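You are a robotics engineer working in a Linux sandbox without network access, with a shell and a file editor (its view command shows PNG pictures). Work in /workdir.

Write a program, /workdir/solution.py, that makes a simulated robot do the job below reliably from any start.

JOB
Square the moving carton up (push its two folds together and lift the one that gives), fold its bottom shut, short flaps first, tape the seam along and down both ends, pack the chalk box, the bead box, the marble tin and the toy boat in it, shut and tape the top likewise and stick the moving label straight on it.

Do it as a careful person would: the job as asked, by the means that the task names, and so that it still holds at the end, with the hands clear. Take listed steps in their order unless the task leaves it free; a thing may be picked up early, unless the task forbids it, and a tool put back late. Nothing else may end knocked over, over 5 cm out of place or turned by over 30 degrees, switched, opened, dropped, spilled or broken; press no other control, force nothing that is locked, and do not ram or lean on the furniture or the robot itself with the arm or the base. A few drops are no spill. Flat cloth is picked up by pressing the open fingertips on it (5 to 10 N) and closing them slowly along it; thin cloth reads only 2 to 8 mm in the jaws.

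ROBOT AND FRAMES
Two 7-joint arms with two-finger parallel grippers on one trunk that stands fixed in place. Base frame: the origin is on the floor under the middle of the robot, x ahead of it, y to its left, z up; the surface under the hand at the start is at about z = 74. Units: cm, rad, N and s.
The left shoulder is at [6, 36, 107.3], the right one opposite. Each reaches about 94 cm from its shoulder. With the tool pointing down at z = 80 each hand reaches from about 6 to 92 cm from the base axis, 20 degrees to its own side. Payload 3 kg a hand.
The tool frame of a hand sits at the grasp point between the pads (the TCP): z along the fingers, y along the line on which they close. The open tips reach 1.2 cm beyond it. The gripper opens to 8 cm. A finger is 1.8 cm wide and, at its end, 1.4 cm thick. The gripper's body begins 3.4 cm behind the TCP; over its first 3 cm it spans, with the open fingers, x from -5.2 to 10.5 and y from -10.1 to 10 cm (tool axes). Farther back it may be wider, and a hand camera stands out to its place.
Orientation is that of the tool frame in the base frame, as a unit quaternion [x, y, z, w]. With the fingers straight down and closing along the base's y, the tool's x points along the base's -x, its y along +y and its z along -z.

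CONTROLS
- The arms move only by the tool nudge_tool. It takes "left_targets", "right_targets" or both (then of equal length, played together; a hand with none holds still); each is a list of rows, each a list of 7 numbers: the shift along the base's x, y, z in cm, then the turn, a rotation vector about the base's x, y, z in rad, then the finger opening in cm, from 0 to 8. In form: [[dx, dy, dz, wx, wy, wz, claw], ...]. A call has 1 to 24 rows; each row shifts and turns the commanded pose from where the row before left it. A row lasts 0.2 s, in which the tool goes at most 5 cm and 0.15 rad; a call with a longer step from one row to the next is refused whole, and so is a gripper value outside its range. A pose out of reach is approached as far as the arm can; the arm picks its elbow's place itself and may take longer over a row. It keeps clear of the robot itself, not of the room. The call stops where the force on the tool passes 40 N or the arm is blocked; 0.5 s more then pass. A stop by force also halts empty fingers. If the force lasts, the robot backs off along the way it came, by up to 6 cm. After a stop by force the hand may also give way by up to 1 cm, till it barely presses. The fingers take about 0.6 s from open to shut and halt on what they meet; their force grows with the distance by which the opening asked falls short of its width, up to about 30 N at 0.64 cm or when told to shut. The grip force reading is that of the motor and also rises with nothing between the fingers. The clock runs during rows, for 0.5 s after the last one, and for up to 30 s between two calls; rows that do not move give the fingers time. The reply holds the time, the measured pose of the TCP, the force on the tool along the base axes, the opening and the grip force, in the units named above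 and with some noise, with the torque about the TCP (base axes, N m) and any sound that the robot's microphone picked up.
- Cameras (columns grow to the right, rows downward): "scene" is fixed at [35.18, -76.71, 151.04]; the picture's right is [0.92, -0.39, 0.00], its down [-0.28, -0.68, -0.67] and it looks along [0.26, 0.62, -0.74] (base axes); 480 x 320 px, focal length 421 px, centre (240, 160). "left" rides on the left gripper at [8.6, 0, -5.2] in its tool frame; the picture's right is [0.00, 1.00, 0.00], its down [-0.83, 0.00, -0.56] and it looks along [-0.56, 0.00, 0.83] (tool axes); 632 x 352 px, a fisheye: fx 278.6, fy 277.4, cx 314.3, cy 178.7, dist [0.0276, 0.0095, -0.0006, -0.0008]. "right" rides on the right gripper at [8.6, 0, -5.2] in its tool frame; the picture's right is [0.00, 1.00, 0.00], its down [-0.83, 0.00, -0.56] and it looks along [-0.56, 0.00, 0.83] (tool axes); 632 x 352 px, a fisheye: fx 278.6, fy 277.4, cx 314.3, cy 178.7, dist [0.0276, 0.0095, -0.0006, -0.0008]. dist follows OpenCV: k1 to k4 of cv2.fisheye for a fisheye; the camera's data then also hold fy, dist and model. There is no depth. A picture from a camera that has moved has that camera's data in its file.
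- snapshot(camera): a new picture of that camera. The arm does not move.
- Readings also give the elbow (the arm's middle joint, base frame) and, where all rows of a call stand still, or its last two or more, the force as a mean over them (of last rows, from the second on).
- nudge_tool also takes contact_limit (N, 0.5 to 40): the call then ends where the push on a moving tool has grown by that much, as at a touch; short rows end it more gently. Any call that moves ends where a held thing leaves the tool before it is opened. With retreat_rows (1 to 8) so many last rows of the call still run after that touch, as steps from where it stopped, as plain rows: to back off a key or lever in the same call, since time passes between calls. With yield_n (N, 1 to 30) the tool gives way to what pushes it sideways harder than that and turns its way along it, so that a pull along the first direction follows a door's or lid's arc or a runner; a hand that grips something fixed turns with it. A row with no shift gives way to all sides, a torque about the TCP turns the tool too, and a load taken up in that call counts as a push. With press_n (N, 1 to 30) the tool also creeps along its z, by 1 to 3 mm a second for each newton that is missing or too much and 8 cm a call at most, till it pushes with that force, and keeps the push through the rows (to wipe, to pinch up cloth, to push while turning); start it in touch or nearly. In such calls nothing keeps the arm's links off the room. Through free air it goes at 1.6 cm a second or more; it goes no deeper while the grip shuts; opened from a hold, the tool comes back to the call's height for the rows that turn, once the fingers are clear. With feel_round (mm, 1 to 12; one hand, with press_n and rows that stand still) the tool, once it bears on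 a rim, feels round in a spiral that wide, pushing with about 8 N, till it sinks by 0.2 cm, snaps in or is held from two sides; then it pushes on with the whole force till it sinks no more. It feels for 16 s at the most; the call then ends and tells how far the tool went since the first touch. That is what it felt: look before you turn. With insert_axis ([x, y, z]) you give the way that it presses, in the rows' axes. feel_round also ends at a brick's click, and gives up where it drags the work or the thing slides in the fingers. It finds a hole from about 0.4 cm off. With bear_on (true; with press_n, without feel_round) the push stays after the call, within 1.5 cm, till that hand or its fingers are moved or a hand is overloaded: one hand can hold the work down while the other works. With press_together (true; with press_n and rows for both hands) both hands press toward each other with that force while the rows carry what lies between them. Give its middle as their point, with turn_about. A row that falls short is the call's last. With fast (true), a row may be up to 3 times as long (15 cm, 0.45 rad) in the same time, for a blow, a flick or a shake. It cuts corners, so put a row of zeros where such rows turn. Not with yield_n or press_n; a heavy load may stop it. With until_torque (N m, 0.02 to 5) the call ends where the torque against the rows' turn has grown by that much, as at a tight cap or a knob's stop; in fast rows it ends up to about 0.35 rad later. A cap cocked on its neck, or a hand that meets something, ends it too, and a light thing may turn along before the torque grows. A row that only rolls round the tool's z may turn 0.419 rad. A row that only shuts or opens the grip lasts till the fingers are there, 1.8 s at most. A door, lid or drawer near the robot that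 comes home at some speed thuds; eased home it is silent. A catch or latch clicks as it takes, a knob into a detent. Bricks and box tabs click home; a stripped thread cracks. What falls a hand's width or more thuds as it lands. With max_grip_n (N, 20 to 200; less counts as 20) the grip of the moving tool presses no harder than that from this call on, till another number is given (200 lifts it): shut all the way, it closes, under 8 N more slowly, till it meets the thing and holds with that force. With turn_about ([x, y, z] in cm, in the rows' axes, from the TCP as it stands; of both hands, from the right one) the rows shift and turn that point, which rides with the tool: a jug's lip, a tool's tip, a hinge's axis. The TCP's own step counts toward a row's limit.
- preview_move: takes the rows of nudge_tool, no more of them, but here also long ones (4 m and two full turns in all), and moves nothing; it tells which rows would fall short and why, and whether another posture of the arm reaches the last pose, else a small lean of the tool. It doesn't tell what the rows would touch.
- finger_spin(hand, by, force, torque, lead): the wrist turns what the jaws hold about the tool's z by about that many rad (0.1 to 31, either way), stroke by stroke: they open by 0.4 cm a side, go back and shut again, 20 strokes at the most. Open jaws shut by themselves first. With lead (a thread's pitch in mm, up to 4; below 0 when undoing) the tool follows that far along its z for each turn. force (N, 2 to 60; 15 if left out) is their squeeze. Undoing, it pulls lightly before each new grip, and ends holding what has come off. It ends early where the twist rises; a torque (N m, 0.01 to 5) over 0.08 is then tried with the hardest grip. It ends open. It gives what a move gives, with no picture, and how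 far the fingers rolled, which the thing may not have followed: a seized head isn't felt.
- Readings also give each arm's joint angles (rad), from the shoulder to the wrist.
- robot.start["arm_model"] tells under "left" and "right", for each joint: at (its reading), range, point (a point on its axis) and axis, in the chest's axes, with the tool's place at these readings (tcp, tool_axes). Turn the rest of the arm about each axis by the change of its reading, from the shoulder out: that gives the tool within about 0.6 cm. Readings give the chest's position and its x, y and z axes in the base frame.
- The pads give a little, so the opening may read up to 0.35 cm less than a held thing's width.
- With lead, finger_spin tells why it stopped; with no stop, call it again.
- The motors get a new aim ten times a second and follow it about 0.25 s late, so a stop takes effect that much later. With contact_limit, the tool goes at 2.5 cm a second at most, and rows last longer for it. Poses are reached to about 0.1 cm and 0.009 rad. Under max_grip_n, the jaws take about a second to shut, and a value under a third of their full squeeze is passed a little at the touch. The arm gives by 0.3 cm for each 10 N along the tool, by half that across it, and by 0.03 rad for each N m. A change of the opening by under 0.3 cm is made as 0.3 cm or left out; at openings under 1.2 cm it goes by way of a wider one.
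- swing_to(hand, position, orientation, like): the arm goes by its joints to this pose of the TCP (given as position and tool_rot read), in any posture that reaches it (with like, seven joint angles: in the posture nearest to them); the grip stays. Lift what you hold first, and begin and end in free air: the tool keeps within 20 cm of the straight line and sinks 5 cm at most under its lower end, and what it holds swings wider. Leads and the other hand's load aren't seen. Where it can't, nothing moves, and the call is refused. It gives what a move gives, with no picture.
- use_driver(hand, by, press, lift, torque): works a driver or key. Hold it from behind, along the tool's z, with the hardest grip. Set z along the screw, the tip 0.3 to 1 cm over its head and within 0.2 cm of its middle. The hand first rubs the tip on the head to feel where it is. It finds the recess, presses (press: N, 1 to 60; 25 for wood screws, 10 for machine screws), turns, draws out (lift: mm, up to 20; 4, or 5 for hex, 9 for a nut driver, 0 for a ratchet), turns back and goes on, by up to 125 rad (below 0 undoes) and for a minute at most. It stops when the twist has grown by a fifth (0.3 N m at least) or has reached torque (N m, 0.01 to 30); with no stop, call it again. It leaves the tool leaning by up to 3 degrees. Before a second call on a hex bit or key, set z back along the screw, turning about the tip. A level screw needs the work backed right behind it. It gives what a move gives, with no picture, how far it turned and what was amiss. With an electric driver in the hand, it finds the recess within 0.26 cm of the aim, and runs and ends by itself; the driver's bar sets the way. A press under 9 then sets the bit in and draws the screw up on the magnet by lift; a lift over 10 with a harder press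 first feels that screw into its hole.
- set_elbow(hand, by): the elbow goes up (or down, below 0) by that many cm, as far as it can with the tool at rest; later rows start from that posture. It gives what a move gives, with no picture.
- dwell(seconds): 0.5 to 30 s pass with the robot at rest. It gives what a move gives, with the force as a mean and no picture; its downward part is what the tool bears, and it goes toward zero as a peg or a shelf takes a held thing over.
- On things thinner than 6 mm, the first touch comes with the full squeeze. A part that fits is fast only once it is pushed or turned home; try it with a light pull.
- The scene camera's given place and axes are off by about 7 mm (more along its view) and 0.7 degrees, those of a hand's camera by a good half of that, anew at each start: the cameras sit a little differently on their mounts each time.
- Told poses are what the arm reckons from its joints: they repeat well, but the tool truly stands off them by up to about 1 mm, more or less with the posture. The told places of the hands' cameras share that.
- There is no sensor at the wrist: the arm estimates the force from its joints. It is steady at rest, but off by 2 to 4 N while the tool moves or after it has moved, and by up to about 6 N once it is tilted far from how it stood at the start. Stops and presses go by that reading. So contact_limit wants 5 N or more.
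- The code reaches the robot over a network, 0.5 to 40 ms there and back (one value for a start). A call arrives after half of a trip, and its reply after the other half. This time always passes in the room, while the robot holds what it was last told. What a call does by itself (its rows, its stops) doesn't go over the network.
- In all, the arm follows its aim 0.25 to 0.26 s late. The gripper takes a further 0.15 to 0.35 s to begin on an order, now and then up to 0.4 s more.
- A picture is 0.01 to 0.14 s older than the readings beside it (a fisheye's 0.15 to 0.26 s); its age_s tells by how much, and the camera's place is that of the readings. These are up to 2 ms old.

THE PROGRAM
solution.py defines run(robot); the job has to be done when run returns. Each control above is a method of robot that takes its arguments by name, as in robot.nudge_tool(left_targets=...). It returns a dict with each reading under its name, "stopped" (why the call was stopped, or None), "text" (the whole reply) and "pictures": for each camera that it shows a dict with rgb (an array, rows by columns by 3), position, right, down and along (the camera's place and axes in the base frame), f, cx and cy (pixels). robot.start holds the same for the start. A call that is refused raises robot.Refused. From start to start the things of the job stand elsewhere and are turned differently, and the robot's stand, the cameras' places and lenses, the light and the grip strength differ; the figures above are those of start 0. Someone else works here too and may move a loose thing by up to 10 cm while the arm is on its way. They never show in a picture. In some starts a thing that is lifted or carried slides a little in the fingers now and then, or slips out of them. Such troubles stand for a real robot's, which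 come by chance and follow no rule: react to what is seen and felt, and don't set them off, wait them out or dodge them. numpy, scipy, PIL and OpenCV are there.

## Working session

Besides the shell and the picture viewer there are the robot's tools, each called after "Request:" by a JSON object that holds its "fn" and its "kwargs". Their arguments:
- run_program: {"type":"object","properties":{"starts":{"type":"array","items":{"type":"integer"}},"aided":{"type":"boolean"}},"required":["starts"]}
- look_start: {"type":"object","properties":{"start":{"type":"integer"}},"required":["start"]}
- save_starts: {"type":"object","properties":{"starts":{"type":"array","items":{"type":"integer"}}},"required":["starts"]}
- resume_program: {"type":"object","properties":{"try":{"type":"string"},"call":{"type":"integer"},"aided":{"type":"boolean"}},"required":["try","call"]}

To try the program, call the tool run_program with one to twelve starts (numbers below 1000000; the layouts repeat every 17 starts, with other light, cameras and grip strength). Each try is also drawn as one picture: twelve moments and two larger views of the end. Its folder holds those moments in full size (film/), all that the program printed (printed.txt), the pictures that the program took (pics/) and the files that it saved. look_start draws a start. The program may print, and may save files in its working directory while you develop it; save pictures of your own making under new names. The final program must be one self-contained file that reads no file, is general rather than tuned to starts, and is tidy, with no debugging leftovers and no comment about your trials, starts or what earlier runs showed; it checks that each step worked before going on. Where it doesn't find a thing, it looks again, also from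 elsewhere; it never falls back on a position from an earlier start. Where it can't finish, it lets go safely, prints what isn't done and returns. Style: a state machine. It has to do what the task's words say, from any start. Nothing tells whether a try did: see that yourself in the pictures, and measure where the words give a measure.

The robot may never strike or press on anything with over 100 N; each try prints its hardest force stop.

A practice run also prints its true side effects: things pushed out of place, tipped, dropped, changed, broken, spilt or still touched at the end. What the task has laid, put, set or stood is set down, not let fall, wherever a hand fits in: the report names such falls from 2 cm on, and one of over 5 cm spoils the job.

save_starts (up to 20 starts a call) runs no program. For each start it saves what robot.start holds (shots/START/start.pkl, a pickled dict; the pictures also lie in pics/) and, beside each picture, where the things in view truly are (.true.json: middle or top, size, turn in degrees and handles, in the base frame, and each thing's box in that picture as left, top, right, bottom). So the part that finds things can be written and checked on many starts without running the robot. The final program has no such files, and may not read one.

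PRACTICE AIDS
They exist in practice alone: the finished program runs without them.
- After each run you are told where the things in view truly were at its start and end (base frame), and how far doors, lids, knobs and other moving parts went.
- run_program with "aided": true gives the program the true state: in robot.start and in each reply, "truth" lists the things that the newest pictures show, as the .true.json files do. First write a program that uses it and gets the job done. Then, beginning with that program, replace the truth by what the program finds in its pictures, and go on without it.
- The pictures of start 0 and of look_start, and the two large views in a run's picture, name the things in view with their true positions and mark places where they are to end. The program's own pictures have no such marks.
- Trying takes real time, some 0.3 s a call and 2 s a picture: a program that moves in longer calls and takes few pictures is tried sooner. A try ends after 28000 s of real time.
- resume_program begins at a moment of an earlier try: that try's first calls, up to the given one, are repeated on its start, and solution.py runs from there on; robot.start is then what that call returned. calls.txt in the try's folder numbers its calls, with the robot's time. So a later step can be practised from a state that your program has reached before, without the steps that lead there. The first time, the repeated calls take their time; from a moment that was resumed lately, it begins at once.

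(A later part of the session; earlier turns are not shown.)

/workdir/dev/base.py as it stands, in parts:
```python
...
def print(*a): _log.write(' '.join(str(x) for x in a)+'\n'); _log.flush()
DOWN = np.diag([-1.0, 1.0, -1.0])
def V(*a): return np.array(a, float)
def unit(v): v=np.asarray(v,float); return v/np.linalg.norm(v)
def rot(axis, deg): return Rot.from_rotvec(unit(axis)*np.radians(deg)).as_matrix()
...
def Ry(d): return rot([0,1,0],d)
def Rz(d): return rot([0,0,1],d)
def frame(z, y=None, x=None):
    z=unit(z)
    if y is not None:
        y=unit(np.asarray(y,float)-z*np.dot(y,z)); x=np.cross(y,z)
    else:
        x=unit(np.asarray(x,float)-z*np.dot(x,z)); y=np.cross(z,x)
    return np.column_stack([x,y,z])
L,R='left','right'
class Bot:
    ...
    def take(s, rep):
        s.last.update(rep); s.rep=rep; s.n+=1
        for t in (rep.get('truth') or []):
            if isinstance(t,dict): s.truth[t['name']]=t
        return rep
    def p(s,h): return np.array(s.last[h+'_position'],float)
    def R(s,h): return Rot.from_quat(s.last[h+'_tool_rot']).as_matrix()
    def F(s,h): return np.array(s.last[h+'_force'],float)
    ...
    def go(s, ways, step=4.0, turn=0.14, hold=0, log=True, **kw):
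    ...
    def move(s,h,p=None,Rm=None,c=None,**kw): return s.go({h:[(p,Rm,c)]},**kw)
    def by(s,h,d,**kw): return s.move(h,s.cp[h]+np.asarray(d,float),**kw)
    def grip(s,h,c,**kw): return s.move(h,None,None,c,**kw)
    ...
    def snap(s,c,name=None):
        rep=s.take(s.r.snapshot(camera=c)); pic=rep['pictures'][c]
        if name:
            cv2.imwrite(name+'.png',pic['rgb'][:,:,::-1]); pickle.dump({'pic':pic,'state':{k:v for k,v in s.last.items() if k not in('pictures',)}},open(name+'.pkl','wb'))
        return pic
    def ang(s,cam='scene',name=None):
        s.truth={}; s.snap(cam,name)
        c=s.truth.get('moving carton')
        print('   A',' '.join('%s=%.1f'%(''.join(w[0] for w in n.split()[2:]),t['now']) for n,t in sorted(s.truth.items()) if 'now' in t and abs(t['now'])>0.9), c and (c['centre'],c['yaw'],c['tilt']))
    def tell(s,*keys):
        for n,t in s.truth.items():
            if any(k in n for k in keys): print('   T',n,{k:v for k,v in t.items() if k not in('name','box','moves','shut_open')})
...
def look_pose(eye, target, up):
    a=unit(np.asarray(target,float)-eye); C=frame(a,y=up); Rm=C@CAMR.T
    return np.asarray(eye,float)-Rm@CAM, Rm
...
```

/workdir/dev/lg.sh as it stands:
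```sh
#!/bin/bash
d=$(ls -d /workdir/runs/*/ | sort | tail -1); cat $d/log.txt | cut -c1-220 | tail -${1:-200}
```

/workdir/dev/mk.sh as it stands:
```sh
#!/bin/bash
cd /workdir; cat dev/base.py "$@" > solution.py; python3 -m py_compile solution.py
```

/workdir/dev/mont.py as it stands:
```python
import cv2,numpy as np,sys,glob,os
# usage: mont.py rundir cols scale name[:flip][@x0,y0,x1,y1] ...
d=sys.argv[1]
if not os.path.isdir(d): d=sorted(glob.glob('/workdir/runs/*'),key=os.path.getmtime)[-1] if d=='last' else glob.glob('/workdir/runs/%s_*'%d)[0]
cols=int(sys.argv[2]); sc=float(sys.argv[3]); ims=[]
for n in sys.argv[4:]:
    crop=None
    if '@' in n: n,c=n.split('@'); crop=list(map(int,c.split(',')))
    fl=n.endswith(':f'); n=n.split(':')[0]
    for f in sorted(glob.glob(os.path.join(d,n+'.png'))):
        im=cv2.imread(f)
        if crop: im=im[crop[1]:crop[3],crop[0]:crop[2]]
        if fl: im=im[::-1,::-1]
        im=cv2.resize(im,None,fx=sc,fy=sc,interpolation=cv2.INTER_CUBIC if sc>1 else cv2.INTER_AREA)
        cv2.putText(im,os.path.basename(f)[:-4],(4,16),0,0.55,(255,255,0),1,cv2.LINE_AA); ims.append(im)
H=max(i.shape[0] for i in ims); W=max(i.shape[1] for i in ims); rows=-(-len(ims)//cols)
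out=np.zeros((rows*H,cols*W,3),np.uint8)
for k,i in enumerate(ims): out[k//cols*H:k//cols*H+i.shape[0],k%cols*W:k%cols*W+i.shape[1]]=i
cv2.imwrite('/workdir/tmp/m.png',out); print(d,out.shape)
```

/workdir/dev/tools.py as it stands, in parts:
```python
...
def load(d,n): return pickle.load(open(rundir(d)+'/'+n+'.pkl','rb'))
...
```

```bash
cd /workdir; cat > dev/e1.py <<'E'
def run(robot):
    b=Bot(robot)
    c=b.truth['moving carton']; o=V(*c['centre'][:2],74); Y=Rz(c['yaw']); e1,e2,up=Y.T
    W=lambda a,z,d=0: o+a*e1+z*up+d*e2
    RL=frame(-up,x=-e1); RR=frame(-up,x=e1)
    b.go({L:[(W(-13.2,16),RL,5),(W(-13.2,3),)],R:[(W(28.2,16),RR,5),(W(28.2,3),)]})
    def sq(): return (b.F(R)-b.F(L))@e1/2
    b.go({L:[(W(-12.9,1.3),),(W(-12.0,1.3),)],R:[(W(28,1.3),),(W(27,1.3),)]},step=1,hold=2,log=False)
    def at(th,s):
        t=np.radians(th)
        b.go({L:[(W(-11.9+s-0.35*np.sin(t),1.3),)],R:[(W(11.9+15*np.cos(t)+.35*np.sin(t)-s,1.3+15*(np.sin(t)-0.035)),)]},step=0.15 if th<12 else 0.5,hold=2); b.ang('scene','a%d'%th)
    for th,s in ((2,1.0),(5,1.0),(10,.7),(15,.4),(25,.3),(35,.3),(45,.3)): at(th,s)
    b.snap(L,'l1'); b.snap(R,'r1')
    b.by(R,3*e1,step=0.3,hold=3); b.ang('scene','rel')
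    b.by(R,3*e1,step=0.3,hold=3); b.ang('scene','rel2')
    b.take(robot.dwell(seconds=10)); b.ang()
E
dev/mk.sh dev/e1.py
```

```text
(no output)
```

Request:
{"fn": "run_program", "kwargs": {"starts": [5], "aided": true}}

```text
start 5: the program ran to its end; ended at 39 s after 24 calls; force stops 2, the hardest at 41 N; side effects: none; picture: runs/010_start5/film.png
truly, at the start (base frame, cm): moving carton middle [53.4, -5.2, 74.2], turned -92.0 degrees; chalk box middle [66.5, 39.9, 76.4], turned 172.0 degrees; moving carton inside top [48.9, -5.1, 81.8], turned -92.0 degrees; bead box middle [44.7, 33.2, 76.8], turned 172.0 degrees; marble tin middle [54.9, 32.6, 76.8], turned 85.0 degrees; toy boat middle [51.0, 41.6, 77.0], turned 171.0 degrees; moving label middle [63.4, -58.9, 82.6], turned -91.0 degrees; moving carton back top flap middle [61.8, -20.5, 75.1], turned to 0.0 degrees (shut 90.0, open 0.0); moving carton back wall middle [52.9, -20.2, 75.1], turned to 178.0 degrees (shut 90.0, open 0.0); red tape gun middle [56.6, -42.5, 78.0], turned -1.0 degrees; moving carton back bottom flap middle [44.0, -20.0, 75.1], turned to 0.0 degrees (shut 90.0, open 0.0); moving carton front top flap middle [62.2, -5.5, 74.2], turned to 0.0 degrees (shut 90.0, open 0.0); small yellow play board middle [56.1, 31.1, 74.5], turned 85.0 degrees; moving carton left top flap middle [62.0, -2.0, 74.8], turned to 0.0 degrees (shut 90.0, open 0.0); moving carton left wall middle [53.5, -1.7, 74.8], turned to 2.0 degrees (shut 90.0, open 0.0); small brown play board middle [56.6, -51.0, 74.5], turned -91.0 degrees
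truly, at the end (base frame, cm): moving carton middle [53.5, -4.2, 74.2], turned -92.0 degrees; chalk box middle [66.5, 39.9, 76.4], turned 172.0 degrees; moving carton inside top [49.1, -4.0, 81.8], turned -92.0 degrees; toy boat middle [51.0, 41.6, 77.0], turned 171.0 degrees; moving label middle [63.4, -58.9, 82.6], turned -91.0 degrees; moving carton left wall middle [53.6, -0.6, 74.8], turned to 2.0 degrees (shut 90.0, open 0.0); moving carton left top flap middle [62.1, -0.9, 74.8], turned to 0.1 degrees (shut 90.0, open 0.0); moving carton left bottom flap middle [45.2, -0.4, 74.8], turned to 0.1 degrees (shut 90.0, open 0.0); red tape gun middle [56.6, -42.5, 78.0], turned -1.0 degrees; moving carton front top flap middle [62.4, -4.4, 74.2], turned to 0.1 degrees (shut 90.0, open 0.0); moving carton front bottom flap middle [44.7, -3.9, 74.2], turned to 0.1 degrees (shut 90.0, open 0.0); moving carton right wall middle [52.9, -22.7, 74.4], turned to 2.0 degrees (shut 90.0, open 0.0); moving carton right bottom flap middle [44.5, -22.4, 74.4], turned to -0.0 degrees (shut 90.0, open 0.0); moving carton right top flap middle [61.4, -22.9, 74.4], turned to -0.0 degrees (shut 90.0, open 0.0); moving carton back wall middle [53.1, -19.1, 75.1], turned to 178.0 degrees (shut 90.0, open 0.0); small brown play board middle [56.6, -51.0, 74.5], turned -91.0 degrees
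truly, parts that move: moving carton back top flap turns from 90 (shut) to 0 (open) degrees: 0 at the start, 0 to 0.3 on the way, 0.3 at the end; moving carton back wall turns from 90 (shut) to 0 (open) degrees: 178 at the start, 178 to 178 on the way, 178 at the end; moving carton back bottom flap turns from 90 (shut) to 0 (open) degrees: 0 at the start, 0 to 0.3 on the way, 0.3 at the end; moving carton front top flap turns from 90 (shut) to 0 (open) degrees: 0 at the start, 0 to 0.1 on the way, 0.1 at the end; moving carton left top flap turns from 90 (shut) to 0 (open) degrees: 0 at the start, 0 to 0.1 on the way, 0.1 at the end; moving carton left wall turns from 90 (shut) to 0 (open) degrees: 2 at the start, 2 to 2 on the way, 2 at the end; moving carton left bottom flap turns from 90 (shut) to 0 (open) degrees: 0 at the start, 0 to 0.1 on the way, 0.1 at the end; moving carton front bottom flap turns from 90 (shut) to 0 (open) degrees: 0 at the start, 0 to 0.1 on the way, 0.1 at the end
```

```bash
cd /workdir; dev/lg.sh; python3 dev/mont.py last 2 1 a45 rel2 r1 l1
```

```text
#1 L[53.9 8.1 77.0] e[0.0 0.1 0.0] F[0.8 1.0 1.5] o5.0 R[52.3 -33.4 77.0] e[-0.1 0.0 -0.0] F[0.7 2.5 1.8] o5.0
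#3 L[53.9 6.7 75.3] e[0.1 1.0 -0.0] F[-0.4 23.7 7.5] o5.0 R[52.4 -32.0 75.2] e[-0.1 -0.9 -0.1] F[-2.1 -21.1 3.3] o5.0
   A bw=178.0 lw=2.0 ([53.4, -5.2, 74.2], -92.0, 0)
#5 L[53.9 6.7 75.3] e[0.1 1.0 -0.0] F[-0.5 24.5 7.4] o5.0 R[52.4 -32.0 76.0] e[-0.1 -0.9 -0.1] F[-0.7 -20.7 -0.3] o5.0
   A bw=178.0 lw=2.0 ([53.4, -5.1, 74.4], -92.0, 1)
#7 L[53.9 6.8 75.3] e[0.1 0.7 -0.0] F[0.8 17.2 5.8] o5.0 R[52.3 -31.9 77.3] e[-0.2 -0.7 -0.1] F[-0.8 -15.0 1.0] o5.0
   A bw=178.0 lw=2.0 ([53.4, -5.1, 74.8], -92.0, 3)
#9 L[53.8 6.8 75.3] e[0.0 0.5 -0.0] F[2.9 11.9 3.5] o5.0 R[52.4 -31.7 78.6] e[-0.1 -0.5 -0.1] F[-0.2 -8.7 2.5] o5.0
   A bw=178.0 lw=2.0 ([53.4, -5.0, 75.2], -92.0, 5)
#11 L[53.8 7.1 75.2] e[0.0 0.5 -0.1] F[1.8 13.6 4.5] o5.0 R[52.5 -31.1 81.1] e[-0.1 -0.6 -0.0] F[-0.1 -11.9 1.1] o5.0
   A bw=178.0 lw=2.0 ([53.4, -4.7, 75.9], -92.0, 9)
#13 L[53.9 7.5 75.2] e[0.1 0.9 -0.1] F[2.1 21.1 6.2] o5.0 R[52.5 -30.2 83.5] e[-0.1 -1.0 0.1] F[-2.2 -23.9 5.2] o5.0
   A bw=178.0 lw=2.0 ([53.5, -4.2, 76.6], -92.0, 13)
#15 L[54.0 8.0 75.2] e[0.0 0.0 0.0] F[0.7 4.3 0.8] o5.0 R[52.6 -29.4 85.4] e[0.0 0.0 0.0] F[0.2 -2.3 1.9] o5.0
    stopped in row 7 (right hand): the force on the tool passed its limit at 41 N (the readings are from after the stop); the commanded pose is now the measured one
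   A bw=178.0 lw=2.0 ([53.5, -3.6, 77.1], -92.0, 15)
#19 R[52.5 -32.3 85.4] e[0.0 0.1 0.0] F[0.7 2.0 1.0] o5.0
   A bw=178.0 lw=2.0 rw=2.0 ([53.5, -4.2, 74.2], -92.0, 0)
#21 R[52.4 -35.2 85.5] e[0.0 0.2 0.0] F[0.3 0.6 -0.3] o5.0
   A bw=178.0 lw=2.0 rw=2.0 ([53.5, -4.2, 74.2], -92.0, 0)
   A bw=178.0 lw=2.0 rw=2.0 ([53.5, -4.2, 74.2], -92.0, 0)
/workdir/runs/010_start5 (704, 1264, 3)
```

View /workdir/tmp/m.png

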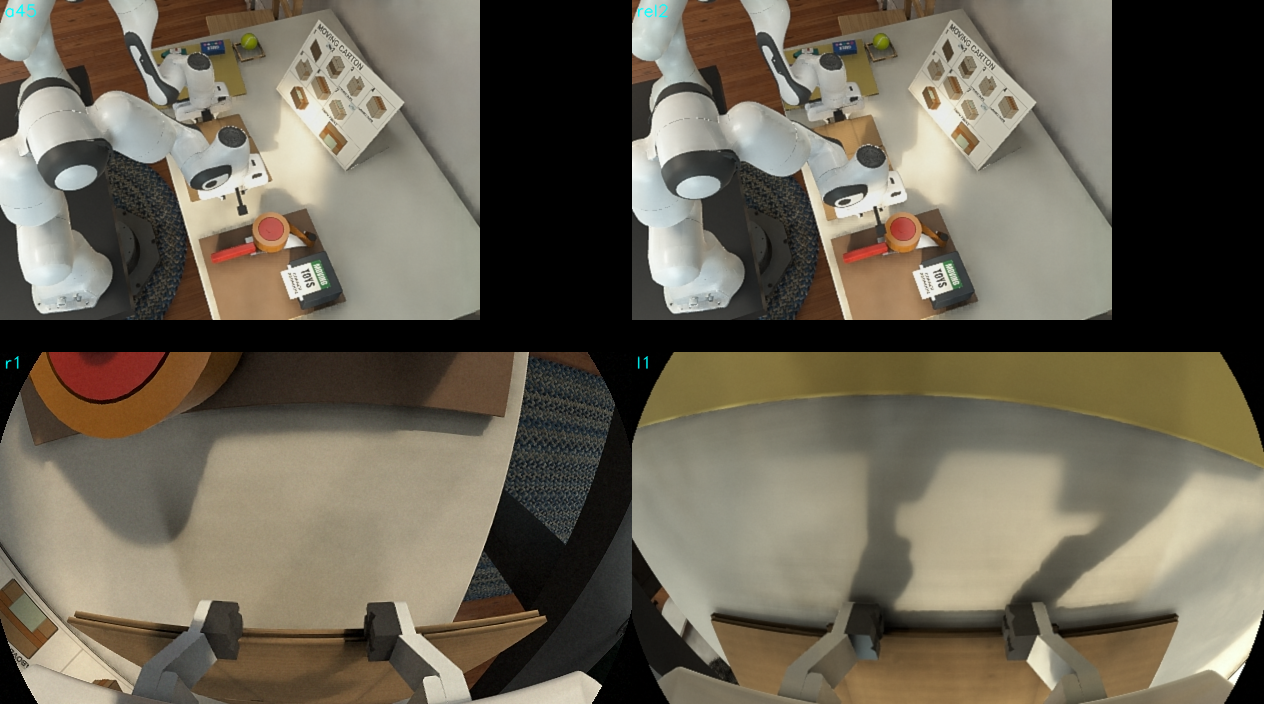

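```bash
cd /workdir; cat > dev/e1.py <<'E'
def run(robot):
    b=Bot(robot)
    c=b.truth['moving carton']; o=V(*c['centre'][:2],74); Y=Rz(c['yaw']); e1,e2,up=Y.T
    W=lambda a,z,d=0: o+a*e1+z*up+d*e2
    RL=frame(-up,x=-e1); RR=frame(-up,x=e1)
    b.go({L:[(W(-13.2,16),RL,5),(W(-13.2,3),)],R:[(W(28.2,16),RR,5),(W(28.2,3),)]})
    def both(d,**kw): b.go({L:[(b.cp[L]+d*e1,)],R:[(b.cp[R]-d*e1,)]},**kw)
    def sq(): return (b.F(R)-b.F(L))@e1/2
    def angle():
        b.truth={}; b.snap('scene'); t=b.truth
        a=[t[n]['now'] for n in('moving carton left wall','moving carton right wall') if n in t]+[180-t[n]['now'] for n in('moving carton back wall',) if n in t]
        return max(a)
    def trial(tl,tr,zl,zr):
        Rl=rot(e2,-tl)@RL; Rr=rot(e2,tr)@RR   # positive: leaning away from the carton
        off=lambda Rm:Rm@V(-0.9,0,1.2)
        b.go({L:[(W(-12,2)-off(Rl),Rl),(W(-12,zl)-off(Rl),),(W(-11.1,zl)-off(Rl),)],R:[(W(27.2,2)-off(Rr),Rr),(W(27.2,zr)-off(Rr),),(W(26.1,zr)-off(Rr),)]},step=1,hold=2,log=False)
        both(0.4,step=0.15,hold=2,log=False); b.by(R,0.3*up,step=0.1,log=False); out=[]; tot=0.4
        for i in range(7):
            a=angle(); out.append('%.0fN:%.1f'%(sq(),a))
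            if a>2.7 or sq()>30: break
            both(0.17,step=0.1,hold=2,log=False); tot+=.17
        lean=lambda h,s:np.degrees(np.arcsin(s*b.R(h)[:,2]@e1))
        print((tl,tr,zl,zr),' '.join(out),'lean %.1f %.1f'%(lean(L,1),lean(R,-1)),'z %.2f %.2f'%((b.p(L)+b.R(L)@V(-.9,0,1.2))[2]-74,(b.p(R)+b.R(R)@V(-.9,0,1.2))[2]-74),b.F(L),b.F(R))
        b.by(R,-0.3*up,step=0.3,log=False)
        both(-tot-0.8,step=0.3,log=False)
        b.go({L:[(W(-13.2,3),RL)],R:[(W(28.2,3),RR)]},step=1,log=False); a=angle()
        if a>2.05: print('  stays',a)
    for t in [(0,0,.15,.15),(3,0,.25,.15),(0,5,.15,.8),(3,5,.25,.8),(7,5,.33,.8),(2,2,.2,.2),(2,-2,.2,.2),(7,10,.38,.9),(4,10,.3,.7)]: trial(*t)
E
dev/mk.sh dev/e1.py
```

```text
(no output)
```

Request:
{"fn": "run_program", "kwargs": {"starts": [5], "aided": true}}

```text
start 5: the program ran to its end; ended at 152 s after 173 calls; force stops 0; side effects: none; picture: runs/011_start5/film.png
truly, at the start (base frame, cm): moving carton middle [53.4, -5.2, 74.2], turned -92.0 degrees; chalk box middle [66.5, 39.9, 76.4], turned 172.0 degrees; moving carton inside top [48.9, -5.1, 81.8], turned -92.0 degrees; bead box middle [44.7, 33.2, 76.8], turned 172.0 degrees; marble tin middle [54.9, 32.6, 76.8], turned 85.0 degrees; toy boat middle [51.0, 41.6, 77.0], turned 171.0 degrees; moving label middle [63.4, -58.9, 82.6], turned -91.0 degrees; moving carton back top flap middle [61.8, -20.5, 75.1], turned to 0.0 degrees (shut 90.0, open 0.0); moving carton back wall middle [52.9, -20.2, 75.1], turned to 178.0 degrees (shut 90.0, open 0.0); red tape gun middle [56.6, -42.5, 78.0], turned -1.0 degrees; moving carton back bottom flap middle [44.0, -20.0, 75.1], turned to 0.0 degrees (shut 90.0, open 0.0); moving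 carton front top flap middle [62.2, -5.5, 74.2], turned to 0.0 degrees (shut 90.0, open 0.0); small yellow play board middle [56.1, 31.1, 74.5], turned 85.0 degrees; moving carton left top flap middle [62.0, -2.0, 74.8], turned to 0.0 degrees (shut 90.0, open 0.0); moving carton left wall middle [53.5, -1.7, 74.8], turned to 2.0 degrees (shut 90.0, open 0.0); small brown play board middle [56.6, -51.0, 74.5], turned -91.0 degrees
truly, at the end (base frame, cm): moving carton middle [53.6, -5.9, 74.2], turned -93.0 degrees; chalk box middle [66.5, 39.9, 76.4], turned 172.0 degrees; moving carton inside top [49.2, -5.7, 81.8], turned -93.0 degrees; bead box middle [44.7, 33.2, 76.8], turned 172.0 degrees; marble tin middle [54.9, 32.6, 76.8], turned 85.0 degrees; toy boat middle [51.0, 41.6, 77.0], turned 171.0 degrees; moving label middle [63.4, -58.9, 82.6], turned -91.0 degrees; moving carton right wall middle [52.7, -24.4, 74.4], turned to 2.0 degrees (shut 90.0, open 0.0); moving carton left wall middle [53.8, -2.4, 74.8], turned to 2.0 degrees (shut 90.0, open 0.0); red tape gun middle [56.8, -43.2, 78.0], turned -4.0 degrees; moving carton right bottom flap middle [44.3, -24.0, 74.4], turned to 0.0 degrees (shut 90.0, open 0.0); moving carton back wall middle [52.9, -20.9, 75.1], turned to 178.0 degrees (shut 90.0, open 0.0); moving carton right top flap middle [61.2, -24.8, 74.4], turned to -0.0 degrees (shut 90.0, open 0.0); moving carton left bottom flap middle [45.3, -2.0, 74.8], turned to 0.0 degrees (shut 90.0, open 0.0); moving carton left top flap middle [62.3, -2.8, 74.8], turned to 0.0 degrees (shut 90.0, open 0.0); moving carton back bottom flap middle [44.0, -20.5, 75.1], turned to 0.0 degrees (shut 90.0, open 0.0)
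truly, parts that move: moving carton back top flap turns from 90 (shut) to 0 (open) degrees: 0 at the start, 0 to 0 on the way, 0 at the end; moving carton back wall turns from 90 (shut) to 0 (open) degrees: 178 at the start, 176.9 to 178 on the way, 178 at the end; moving carton back bottom flap turns from 90 (shut) to 0 (open) degrees: 0 at the start, 0 to 0 on the way, 0 at the end; moving carton front top flap turns from 90 (shut) to 0 (open) degrees: 0 at the start, 0 to 0 on the way, 0 at the end; moving carton left top flap turns from 90 (shut) to 0 (open) degrees: 0 at the start, 0 to 0 on the way, 0 at the end; moving carton left wall turns from 90 (shut) to 0 (open) degrees: 2 at the start, 2 to 3.1 on the way, 2 at the end; moving carton left bottom flap turns from 90 (shut) to 0 (open) degrees: 0 at the start, 0 to 0 on the way, 0 at the end; moving carton front bottom flap turns from 90 (shut) to 0 (open) degrees: 0 at the start, 0 to 0.1 on the way, 0.1 at the end
```

```bash
cd /workdir; dev/lg.sh
```

```text
#1 L[53.9 8.0 77.0] e[0.0 0.0 0.0] F[0.6 1.3 1.3] o5.0 R[52.3 -33.4 77.1] e[-0.1 -0.0 0.1] F[0.3 1.9 2.2] o5.0
(0, 0, 0.15, 0.15) 6N:2.0 10N:2.0 14N:2.0 16N:2.0 20N:3.1 lean -0.8 -0.2 z 0.17 0.46 [ 2.3 22.2  6. ] [ -1.2 -18.1   1. ]
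(3, 0, 0.25, 0.15) 6N:2.0 9N:2.0 13N:2.0 17N:2.0 19N:2.0 23N:3.0 lean 2.5 -0.3 z 0.17 0.50 [ 3.5 24.7  5. ] [ -0.2 -21.5   0.9]
(0, 5, 0.15, 0.8) 4N:2.0 8N:2.0 11N:2.9 lean -0.2 4.5 z 0.18 1.13 [-0.4 12.   1.1] [-1.6 -9.5  1.7]
(3, 5, 0.25, 0.8) 3N:2.0 6N:2.0 11N:2.0 14N:2.0 18N:2.0 21N:2.2 25N:2.2 lean 2.4 4.4 z 0.19 1.20 [ 1.7 30.6  4.5] [  0.3 -27.8   1.7]
(7, 5, 0.33, 0.8) 1N:2.0 4N:2.0 8N:2.0 11N:2.0 14N:2.0 18N:2.0 22N:2.1 lean 6.4 4.5 z 0.25 1.18 [ 0.5 25.8  5.6] [  0.4 -23.4   0.3]
(2, 2, 0.2, 0.2) -0N:2.0 2N:2.0 6N:2.0 10N:2.0 13N:2.0 17N:2.0 22N:2.0 lean 1.4 1.4 z 0.16 0.56 [ 0.2 25.9  6.3] [  0.2 -22.5   1. ]
(2, -2, 0.2, 0.2) 0N:2.0 0N:2.0 3N:2.0 8N:2.0 10N:2.0 15N:2.0 18N:2.0 lean 1.3 -2.4 z 0.11 0.54 [ 1.  21.8  4.2] [ -0.5 -19.3   1.2]
(7, 10, 0.38, 0.9) 2N:2.0 2N:2.0 2N:2.0 3N:2.0 2N:2.0 4N:2.0 5N:2.0 lean 6.7 9.7 z 0.44 1.44 [ 0.6 10.7  2.6] [-0.2 -3.9  6.7]
(4, 10, 0.3, 0.7) 1N:2.0 1N:2.0 1N:2.0 1N:2.0 1N:2.0 2N:2.0 4N:2.0 lean 4.1 9.3 z 0.32 1.34 [0.6 5.  2.5] [ 0.1 -2.9  7.6]
```

```bash
cd /workdir; cat > dev/e1.py <<'E'
def run(robot):
    b=Bot(robot)
    c=b.truth['moving carton']; o=V(*c['centre'][:2],74); Y=Rz(c['yaw']); e1,e2,up=Y.T
    W=lambda a,z,d=0: o+a*e1+z*up+d*e2
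    RL=frame(-up,x=-e1); RR=rot(e2,5)@RL
    EL=V(-.9,0,1.2); ER=V(.9,0,1.2)
    tl=lambda a,z,Rm=RL:(W(a,z)-Rm@EL,Rm,5); tr=lambda a,z,Rm=RR:(W(a,z)-Rm@ER,Rm,5)
    b.go({L:[tl(-12,16),tl(-12,2)],R:[tr(27,16),tr(27,2)]})
    b.go({L:[tl(-12,.15),tl(-11.1,.15)],R:[tr(27,.8),tr(26.1,.8)]},step=1,hold=2,log=False)
    def at(th,s,dz=0,Rl=RL):
        t=np.radians(th)
        b.go({L:[tl(-11+s-0.35*np.sin(t),.15 if Rl is RL else .15+1.8*abs(Rl[:,2]@e1),Rl)],R:[tr(11+15*np.cos(t)+.35*np.sin(t)-s,0.28+15*np.sin(t)-dz)]},step=0.12 if th<7 else 0.5,hold=2); b.ang('scene','a%d'%th)
    for th,s,dz in ((2,1.1,0),(5,1.1,0),(10,.7,0),(15,.4,0),(25,.2,0),(35,.1,.3),(45,.1,.6)): at(th,s,dz)
    b.snap(L,'l1'); b.snap(R,'r1')
    for th in (40,30,20,10): at(th,-.2 if th>10 else -2,.6)
    b.take(robot.dwell(seconds=10)); b.ang()
E
dev/mk.sh dev/e1.py
```

```text
(no output)
```

Request:
{"fn": "run_program", "kwargs": {"starts": [5], "aided": true}}

```text
start 5: the program ran to its end; ended at 39 s after 28 calls; force stops 0; side effects: none; picture: runs/012_start5/film.png
truly, at the start (base frame, cm): moving carton middle [53.4, -5.2, 74.2], turned -92.0 degrees; chalk box middle [66.5, 39.9, 76.4], turned 172.0 degrees; moving carton inside top [48.9, -5.1, 81.8], turned -92.0 degrees; bead box middle [44.7, 33.2, 76.8], turned 172.0 degrees; marble tin middle [54.9, 32.6, 76.8], turned 85.0 degrees; toy boat middle [51.0, 41.6, 77.0], turned 171.0 degrees; moving label middle [63.4, -58.9, 82.6], turned -91.0 degrees; moving carton back top flap middle [61.8, -20.5, 75.1], turned to 0.0 degrees (shut 90.0, open 0.0); moving carton back wall middle [52.9, -20.2, 75.1], turned to 178.0 degrees (shut 90.0, open 0.0); red tape gun middle [56.6, -42.5, 78.0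], turned -1.0 degrees; moving carton back bottom flap middle [44.0, -20.0, 75.1], turned to 0.0 degrees (shut 90.0, open 0.0); moving carton front top flap middle [62.2, -5.5, 74.2], turned to 0.0 degrees (shut 90.0, open 0.0); small yellow play board middle [56.1, 31.1, 74.5], turned 85.0 degrees; moving carton left top flap middle [62.0, -2.0, 74.8], turned to 0.0 degrees (shut 90.0, open 0.0); moving carton left wall middle [53.5, -1.7, 74.8], turned to 2.0 degrees (shut 90.0, open 0.0); small brown play board middle [56.6, -51.0, 74.5], turned -91.0 degrees
truly, at the end (base frame, cm): moving carton middle [53.3, -5.0, 74.2], turned -92.0 degrees; chalk box middle [66.5, 39.9, 76.4], turned 172.0 degrees; toy boat middle [51.0, 41.6, 77.0], turned 171.0 degrees; moving label middle [63.4, -58.9, 82.6], turned -91.0 degrees; moving carton left wall middle [53.4, -1.3, 76.1], turned to 11.8 degrees (shut 90.0, open 0.0); red tape gun middle [56.6, -42.5, 78.0], turned -1.0 degrees; moving carton left top flap middle [61.9, -1.6, 76.1], turned to 0.0 degrees (shut 90.0, open 0.0); moving carton left bottom flap middle [44.9, -1.0, 76.1], turned to 0.0 degrees (shut 90.0, open 0.0); moving carton back wall middle [52.7, -19.7, 77.6], turned to 168.2 degrees (shut 90.0, open 0.0); moving carton front top flap middle [62.1, -5.3, 74.2], turned to 0.0 degrees (shut 90.0, open 0.0); moving carton front bottom flap middle [44.4, -4.7, 74.2], turned to 0.0 degrees (shut 90.0, open 0.0); moving carton back top flap middle [61.6, -20.0, 77.6], turned to 0.0 degrees (shut 90.0, open 0.0); moving carton back bottom flap middle [43.9, -19.3, 77.6], turned to 0.0 degrees (shut 90.0, open 0.0); small brown play board middle [56.6, -51.0, 74.5], turned -91.0 degrees; small yellow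 play board middle [56.1, 31.1, 74.5], turned 85.0 degrees; label feeder middle [66.0, -59.0, 78.8], turned -91.0 degrees
truly, parts that move: moving carton back top flap turns from 90 (shut) to 0 (open) degrees: 0 at the start, 0 to 0 on the way, 0 at the end; moving carton back wall turns from 90 (shut) to 0 (open) degrees: 178 at the start, 138.4 to 178 on the way, 168.2 at the end; moving carton back bottom flap turns from 90 (shut) to 0 (open) degrees: 0 at the start, 0 to 0 on the way, 0 at the end; moving carton front top flap turns from 90 (shut) to 0 (open) degrees: 0 at the start, 0 to 0 on the way, 0 at the end; moving carton left top flap turns from 90 (shut) to 0 (open) degrees: 0 at the start, 0 to 0 on the way, 0 at the end; moving carton left wall turns from 90 (shut) to 0 (open) degrees: 2 at the start, 2 to 41.6 on the way, 11.8 at the end; moving carton left bottom flap turns from 90 (shut) to 0 (open) degrees: 0 at the start, 0 to 0 on the way, 0 at the end; moving carton front bottom flap turns from 90 (shut) to 0 (open) degrees: 0 at the start, 0 to 0 on the way, 0 at the end
```

```bash
cd /workdir; dev/lg.sh; python3 dev/mont.py last 2 1 a45 a10 r1 l1
```

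```text
#1 L[53.7 7.7 77.2] e[-0.1 -0.0 0.0] F[0.9 1.3 1.2] o5.0 R[52.5 -33.1 77.1] e[0.0 0.1 -0.0] F[0.7 2.2 2.1] o5.0
#3 L[53.9 6.7 75.3] e[0.1 1.1 -0.1] F[1.1 26.9 7.7] o5.0 R[52.5 -32.1 75.9] e[0.0 -1.0 -0.0] F[0.3 -23.1 1.9] o5.0
   A bw=177.9 lw=2.1 ([53.4, -5.2, 74.2], -92.0, 0)
#5 L[53.9 6.7 75.2] e[0.1 1.1 -0.1] F[1.0 26.9 7.4] o5.0 R[52.5 -32.0 76.7] e[0.1 -1.0 0.0] F[0.3 -22.0 1.5] o5.0
   A bw=174.9 lw=5.1 ([53.4, -5.2, 74.2], -92.0, 0)
#7 L[53.9 6.7 75.3] e[0.1 0.6 -0.1] F[1.8 17.1 3.8] o5.0 R[52.5 -31.9 78.0] e[0.0 -0.6 -0.0] F[0.8 -14.1 1.5] o5.0
   A bw=169.9 lw=10.1 ([53.4, -5.2, 74.2], -92.0, 0)
#9 L[53.8 6.7 75.3] e[0.0 0.3 -0.0] F[2.2 10.7 2.5] o5.0 R[52.5 -31.8 79.2] e[0.0 -0.4 -0.1] F[1.0 -7.8 0.0] o5.0
   A bw=167.5 lw=12.5 ([53.3, -5.2, 74.3], -92.0, 1)
#11 L[53.8 7.0 75.3] e[0.0 0.4 -0.1] F[1.8 10.3 3.6] o5.0 R[52.5 -31.1 81.7] e[0.0 -0.4 -0.0] F[1.3 -8.5 2.2] o5.0
   A bw=166.3 lw=13.7 ([53.3, -4.9, 75.0], -92.0, 4)
#13 L[53.8 6.9 75.3] e[0.0 0.1 -0.1] F[1.5 5.9 2.3] o5.0 R[52.6 -29.8 83.6] e[0.0 -0.2 -0.1] F[1.1 -3.0 1.1] o5.0
   A bw=149.1 lw=30.9 ([53.3, -5.1, 74.3], -92.0, 1)
#15 L[53.8 7.0 75.2] e[-0.1 0.2 -0.1] F[1.5 7.1 2.3] o5.0 R[52.6 -28.2 85.4] e[-0.0 -0.2 0.0] F[1.6 -6.3 3.4] o5.0
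   A bw=138.4 lw=41.6 ([53.3, -5.0, 74.2], -92.0, 0)
#19 L[53.8 7.1 75.3] e[-0.1 -0.0 -0.0] F[1.4 3.0 -0.1] o5.0 R[52.5 -29.1 84.4] e[-0.0 0.0 -0.0] F[0.7 -1.1 1.8] o5.0
   A bw=144.4 lw=35.6 ([53.3, -4.9, 74.3], -92.0, 0)
#21 L[53.8 7.0 75.4] e[-0.0 -0.0 0.0] F[0.7 1.1 0.9] o5.0 R[52.5 -30.5 82.2] e[0.0 0.0 -0.1] F[-0.4 1.3 1.5] o5.0
   A bw=168.2 lw=11.8 ([53.3, -4.9, 74.2], -92.0, 0)
#23 L[53.7 6.9 75.4] e[-0.1 -0.1 0.0] F[1.3 0.9 0.7] o5.0 R[52.5 -31.5 79.9] e[0.0 0.1 -0.1] F[1.0 1.5 1.8] o5.0
   A bw=168.2 lw=11.8 ([53.3, -5.0, 74.2], -92.0, 0)
#25 L[53.9 8.7 75.3] e[-0.0 -0.0 -0.0] F[1.0 -1.1 0.6] o5.0 R[52.3 -34.0 77.3] e[-0.1 0.0 -0.1] F[0.7 1.6 0.9] o5.0
   A bw=168.2 lw=11.8 ([53.3, -5.0, 74.2], -92.0, 0)
   A bw=168.2 lw=11.8 ([53.3, -5.0, 74.2], -92.0, 0)
/workdir/runs/012_start5 (704, 1264, 3)
```

View /workdir/tmp/m.png

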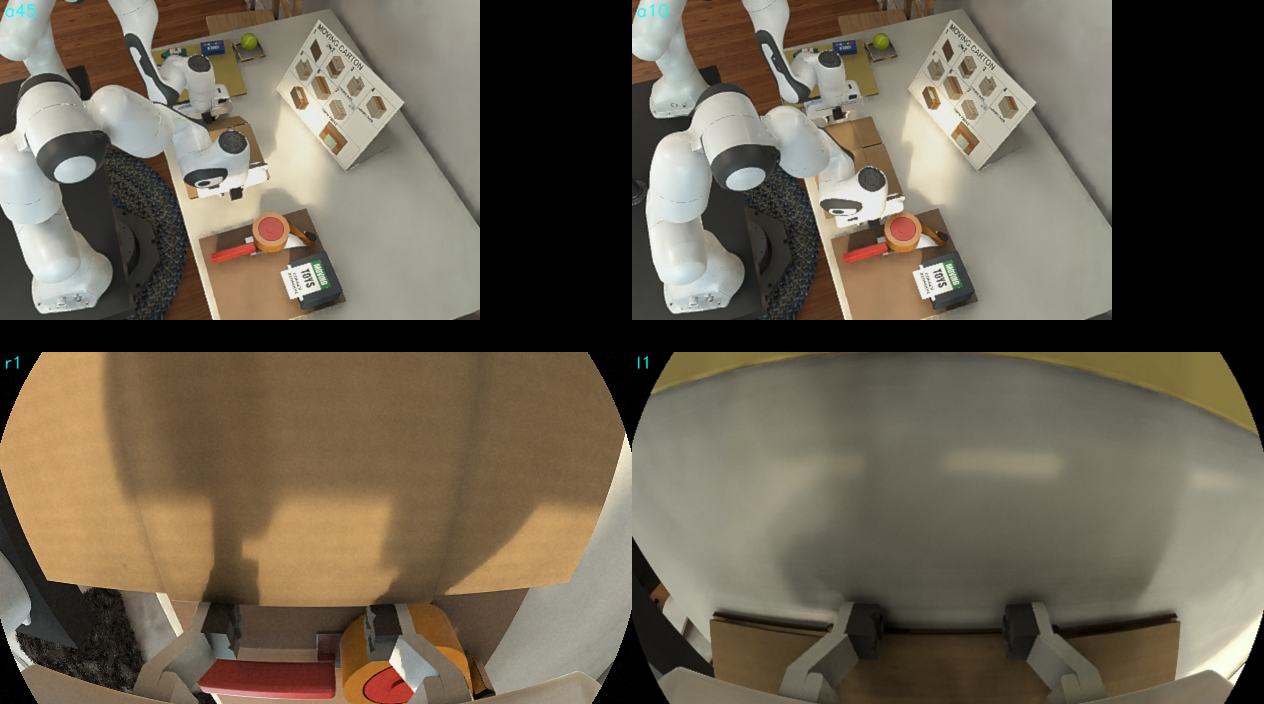

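```bash
cd /workdir; cat >> dev/base.py <<'E'
def axis_turn(a,t):
    K=np.array([[0,-a[2],a[1]],[a[2],0,-a[0]],[-a[1],a[0],0]]); return np.eye(3)+np.sin(t)*K+(1-np.cos(t))*K@K
class Kin:
    def __init__(s,m,chest=(0,0,107.3)):
        s.q0=np.array(m['at']); s.lo,s.hi=np.array(m['range']).T; s.pt=np.array(m['point'])+chest
        s.ax=np.array([unit(a) for a in m['axis']]); s.tcp=np.array(m['tcp'])+chest
        s.R0=Rot.from_matrix(np.array(m['tool_axes']).T).as_matrix()
    def fk(s,q):
        Rm=np.eye(3); t=np.zeros(3); P=np.zeros((7,3)); A=np.zeros((7,3))
        for i in range(7):
            P[i]=Rm@s.pt[i]+t; A[i]=Rm@s.ax[i]; Q=axis_turn(s.ax[i],q[i]-s.q0[i])
            t=Rm@(s.pt[i]-Q@s.pt[i])+t; Rm=Rm@Q
        return Rm@s.tcp+t,Rm@s.R0,P,A
    def ik(s,p,Rm,q,it=60,centre=0.0):
        q=np.array(q,float)
        for k in range(it):
            x,X,P,A=s.fk(q); e=np.r_[(p-x)/30,Rot.from_matrix(Rm@X.T).as_rotvec()]; n=np.linalg.norm(e)
            if n<2e-3 and (centre==0 or k>it-8): return q
            J=np.vstack([np.cross(A,x-P).T/30,A.T]); Ji=J.T@np.linalg.inv(J@J.T+2e-3*np.eye(6))
            dq=Ji@(e*min(1,0.4/max(n,1e-9)))
            if centre and k<=it-8:
                g=np.maximum(0,0.6-(q-s.lo))-np.maximum(0,0.6-(s.hi-q)); dq+=centre*(g-Ji@(J@g))
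            q=np.clip(q+dq,s.lo+0.02,s.hi-0.02)
        return None
    def margin(s,q): return float(np.min(np.minimum(q-s.lo,s.hi-q)))
    def follow(s,poses,q,centre=0.3):
        out=[]
        for p,Rm in poses:
            q=s.ik(p,Rm,q,20,centre)
            if q is None: return None
            out.append(q)
        return np.array(out)
E
cat >> dev/tools.py <<'E'
_st=pickle.load(open('/workdir/shots/0/start.pkl','rb'))
KIN={h:Kin(_st['arm_model'][h]) for h in (L,R)}
def dense(poses,step=4,turn=.25):
    out=[poses[0]]
    for (p,A),(q,B) in zip(poses,poses[1:]):
        rv=Rot.from_matrix(B@A.T).as_rotvec(); n=max(1,int(np.ceil(max(np.linalg.norm(q-p)/step,np.linalg.norm(rv)/turn))))
        out+=[(p+(q-p)*i/n,Rot.from_rotvec(rv*i/n).as_matrix()@A) for i in range(1,n+1)]
    return out
def explore(h,poses,n=30,seed=0,show=6):
    k=KIN[h]; rng=np.random.default_rng(seed); poses=dense(poses); res=[]
    for i in range(n):
        q=k.q0 if i==0 else rng.uniform(k.lo,k.hi)*0.7+0.3*k.q0
        q=k.ik(*poses[0],q,80,0.3)
        if q is None: continue
        Q=k.follow(poses,q)
        if Q is None: continue
        P=np.array([k.fk(x)[2] for x in Q])
        res.append((min(k.margin(x) for x in Q),Q[0],Q[-1],P[:,3,2].min(),P[:,4,2].min(),P[0,3]))
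    res.sort(key=lambda r:-r[0]); seen=[]
    for r in res:
        if any(np.abs(r[1]-s).max()<0.5 for s in seen): continue
        seen.append(r[1]); print('m%.2f'%r[0],r[1],'->',r[2],'minz elbow %.0f wrist %.0f'%r[3:5],'elbow',r[5].round())
        if len(seen)>=show: break
    if not res: print('none')
E
python3 - <<'E'
import sys; sys.path.insert(0,'/workdir/dev')
from tools import *
k=KIN[R]; print(k.fk(np.array([0.66,-0.04,-0.37,2.2,1.15,1.03,-1.96]))[0])
# gun frame G: columns gx,gy,gz ; tool = G@DOWN ; roller at (19,-4.7) from grip
def gun(roller,t,n,phi,flip=False):
    # surface normal n, travel t ; phi: direction of the surface seen in gun axes
    gz=np.cross(-n,-t); G=rot(gz,-phi)@np.column_stack([-n,-t,gz])
    return roller-G@V(19,-4.7,0), G@(Rz(180) if flip else np.eye(3))@DOWN
for name,t,c in (('along -x',V(-1,0,0),V(63,-9,0)),('along +y',V(0,1,0),V(65,-9,0))):
  for flip in (False,True):
    up=V(0,0,1)
    for top in (85,92.5):
        print(name,'flip',flip,'top',top)
        P=[gun(c-12.5*t+up*(top-5),up,-t,-50,flip),gun(c-12.5*t+up*(top+1.3),up,-t,-70,flip),gun(c-10*t+up*(top+1.3),t,up,-10,flip),gun(c+10*t+up*(top+1.3),t,up,-40,flip),gun(c+12.5*t+up*(top),-up,t,20,flip),gun(c+12.5*t+up*(top-7),-up,t,20,flip)]
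        explore(R,P,14,show=2)
E
```

```text
[ 55.86  -8.57 110.15]
along -x flip False top 85
none
along -x flip False top 92.5
none
along -x flip True top 85
none
along -x flip True top 92.5
none
along +y flip False top 85
none
along +y flip False top 92.5
none
along +y flip True top 85
none
along +y flip True top 92.5
none
```

```bash
cd /workdir; cat >> dev/tools.py <<'E'
def gun(roller,t,n,phi,flip=False,pitch=0):
    gz=np.cross(-n,-t); G=rot(gz,-phi)@np.column_stack([-n,-t,gz])
    return roller-G@V(19,-4.7,0), G@Ry(-pitch)@(Rz(180) if flip else np.eye(3))@DOWN
E
python3 - <<'E'
import sys; sys.path.insert(0,'/workdir/dev')
from tools import *
up=V(0,0,1)
for name,t,c in (('along -x',V(-1,0,0),V(63,-9,0)),('along +y',V(0,1,0),V(65,-9,0))):
    top=85;flip=False
    P=[gun(c-12.5*t+up*(top-5),up,-t,-50,flip),gun(c-12.5*t+up*(top+1.3),up,-t,-70,flip),gun(c-10*t+up*(top+1.3),t,up,-10,flip),gun(c+10*t+up*(top+1.3),t,up,-40,flip),gun(c+12.5*t+up*(top),-up,t,20,flip),gun(c+12.5*t+up*(top-7),-up,t,20,flip)]
    for p in P:
        print(p[0],p[1][:,2],p[1][:,0]); explore(R,[p],14,show=2)
E
```

```text
[91.31 -9.   91.53] [0. 1. 0.] [0.64 0.   0.77]
none
[ 86.41  -9.   102.55] [0. 1. 0.] [0.34 0.   0.94]
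none
[ 74.33  -9.   105.83] [0. 1. 0.] [-0.17  0.    0.98]
m1.07 [0.03 0.66 0.1  1.55 1.59 1.45 0.76] -> [0.03 0.66 0.1  1.55 1.59 1.45 0.76] minz elbow 127 wrist 111 elbow [ 32. -34. 127.]
m0.82 [-0.57  0.91  0.95  1.58  1.06  1.05  0.84] -> [-0.57  0.91  0.95  1.58  1.06  1.05  0.84] minz elbow 123 wrist 110 elbow [ 33. -45. 123.]
[ 44.39  -9.   103.88] [0. 1. 0.] [-0.64  0.    0.77]
m0.42 [ 1.46 -0.16 -1.26  2.62  1.66  1.33 -0.15] -> [ 1.46 -0.16 -1.26  2.62  1.66  1.33 -0.15] minz elbow 139 wrist 111 elbow [ 14. -39. 139.]
m0.41 [ 0.39 -0.05 -0.2   2.62  1.72  1.46 -0.14] -> [ 0.39 -0.05 -0.2   2.62  1.72  1.46 -0.14] minz elbow 139 wrist 111 elbow [ 13. -35. 139.]
[34.25 -9.   95.91] [0. 1. 0.] [-0.94  0.    0.34]
m0.18 [ 1.76 -0.81 -1.61  2.85  1.5   0.76 -1.  ] -> [ 1.76 -0.81 -1.61  2.85  1.5   0.76 -1.  ] minz elbow 129 wrist 104 elbow [ 18. -57. 129.]
m0.17 [-1.58  0.03  1.82  2.87  1.79  1.48 -0.95] -> [-1.58  0.03  1.82  2.87  1.79  1.48 -0.95] minz elbow 139 wrist 104 elbow [ 14. -35. 139.]
[34.25 -9.   88.91] [0. 1. 0.] [-0.94  0.    0.34]
m0.28 [-0.93  0.63  1.05  2.76  1.57  1.03 -1.19] -> [-0.93  0.63  1.05  2.76  1.57  1.03 -1.19] minz elbow 130 wrist 98 elbow [ 25. -49. 130.]
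m0.27 [ 2.03 -0.88 -1.97  2.76  1.45  0.78 -1.18] -> [ 2.03 -0.88 -1.97  2.76  1.45  0.78 -1.18] minz elbow 125 wrist 98 elbow [ 24. -56. 125.]
[ 65.   -37.31  91.53] [1. 0. 0.] [ 0.   -0.64  0.77]
m0.12 [-1.46  1.22  1.2   2.42  2.74  1.   -0.26] -> [-1.46  1.22  1.2   2.42  2.74  1.   -0.26] minz elbow 115 wrist 97 elbow [ 17. -66. 115.]
m0.06 [ 1.37  1.15 -1.18  2.44 -2.8   1.08  1.62] -> [ 1.37  1.15 -1.18  2.44 -2.8   1.08  1.62] minz elbow 117 wrist 97 elbow [ 19.  -8. 117.]
[ 65.   -32.41 102.55] [1. 0. 0.] [ 0.   -0.34  0.94]
none
[ 65.   -20.33 105.83] [1. 0. 0.] [0.   0.17 0.98]
m0.17 [ 1.75  0.35 -1.43  2.37 -2.69  0.78 -0.14] -> [ 1.75  0.35 -1.43  2.37 -2.69  0.78 -0.14] minz elbow 137 wrist 115 elbow [ 12. -23. 137.]
m0.15 [ 1.    0.06 -0.67  2.4  -2.71  0.91 -0.41] -> [ 1.    0.06 -0.67  2.4  -2.71  0.91 -0.41] minz elbow 138 wrist 114 elbow [ 15. -32. 138.]
[ 65.     9.61 103.88] [1. 0. 0.] [0.   0.64 0.77]
m0.96 [ 1.51  0.68 -0.85  1.8  -1.9   0.72 -1.19] -> [ 1.51  0.68 -0.85  1.8  -1.9   0.72 -1.19] minz elbow 128 wrist 112 elbow [ 14. -12. 128.]
m0.82 [-1.43 -0.91  1.98  1.78 -1.74  0.5  -1.12] -> [-1.43 -0.91  1.98  1.78 -1.74  0.5  -1.12] minz elbow 124 wrist 112 elbow [ 10.  -8. 124.]
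[65.   19.75 95.91] [1. 0. 0.] [0.   0.94 0.34]
m0.82 [ 0.93  0.84 -0.01  1.47 -2.04  1.1  -1.94] -> [ 0.93  0.84 -0.01  1.47 -2.04  1.1  -1.94] minz elbow 122 wrist 103 elbow [ 24. -13. 122.]
m0.78 [ 1.34  0.95 -0.6   1.45 -1.71  0.82 -1.85] -> [ 1.34  0.95 -0.6   1.45 -1.71  0.82 -1.85] minz elbow 120 wrist 103 elbow [ 17.  -8. 120.]
[65.   19.75 88.91] [1. 0. 0.] [0.   0.94 0.34]
m0.75 [ 0.95  0.98 -0.04  1.4  -2.05  1.12 -1.86] -> [ 0.95  0.98 -0.04  1.4  -2.05  1.12 -1.86] minz elbow 118 wrist 96 elbow [ 24. -11. 118.]
m0.63 [ 1.33  1.09 -0.59  1.37 -1.69  0.84 -1.78] -> [ 1.33  1.09 -0.59  1.37 -1.69  0.84 -1.78] minz elbow 116 wrist 96 elbow [ 18.  -7. 116.]
```

```bash
cd /workdir; cat > dev/e1.py <<'E'
def run(robot):
    b=Bot(robot); b.showq=True
    g=b.truth['red tape gun']; G=Rz(g['yaw']); gp=V(*g['centre'])+G@V(-5,-1.67,0)
    p,Rm=look_pose(V(54,12,86),V(54,-14,80),V(0,0,1))
    b.go({R:[(gp+V(0,0,14),G@DOWN,6),(gp,)],L:[(p+V(0,0,10),Rm),(p,)]},hold=2)
    b.take(robot.dwell(seconds=1)); print(b.F(R),b.last['right_wrist_torque'])
    b.grip(R,0,hold=4); print('grip',b.last['right_grip_force'])
    b.snap(R,'g0')
    b.by(R,V(0,0,20),step=2,hold=3); b.take(robot.dwell(seconds=1)); print(b.F(R),b.last['right_wrist_torque'],b.last['right_grip_force'])
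    b.snap(R,'g1'); b.snap(L,'g2'); b.tell('gun')
    p,Rm=gun(V(60,-14,81),V(-1,0,0),V(0,0,1),-15)
    b.move(R,V(*p[:2],108),Rm,hold=2); b.move(R,p,Rm,hold=3);  b.take(robot.dwell(seconds=1)); print(b.F(R),b.last['right_wrist_torque'],b.last['right_grip_force'])
    b.snap(R,'g3'); b.snap(L,'g4'); b.snap('scene','g5'); b.tell('gun')
E
cat >> dev/base.py <<'E'
def gun(roller,t,n,phi,flip=False,pitch=0):
    gz=np.cross(-n,-t); G=rot(gz,-phi)@np.column_stack([-n,-t,gz])
    return roller-G@V(19,-4.7,0), G@Ry(-pitch)@(Rz(180) if flip else np.eye(3))@DOWN
E
dev/mk.sh dev/e1.py
```

```text
(no output)
```

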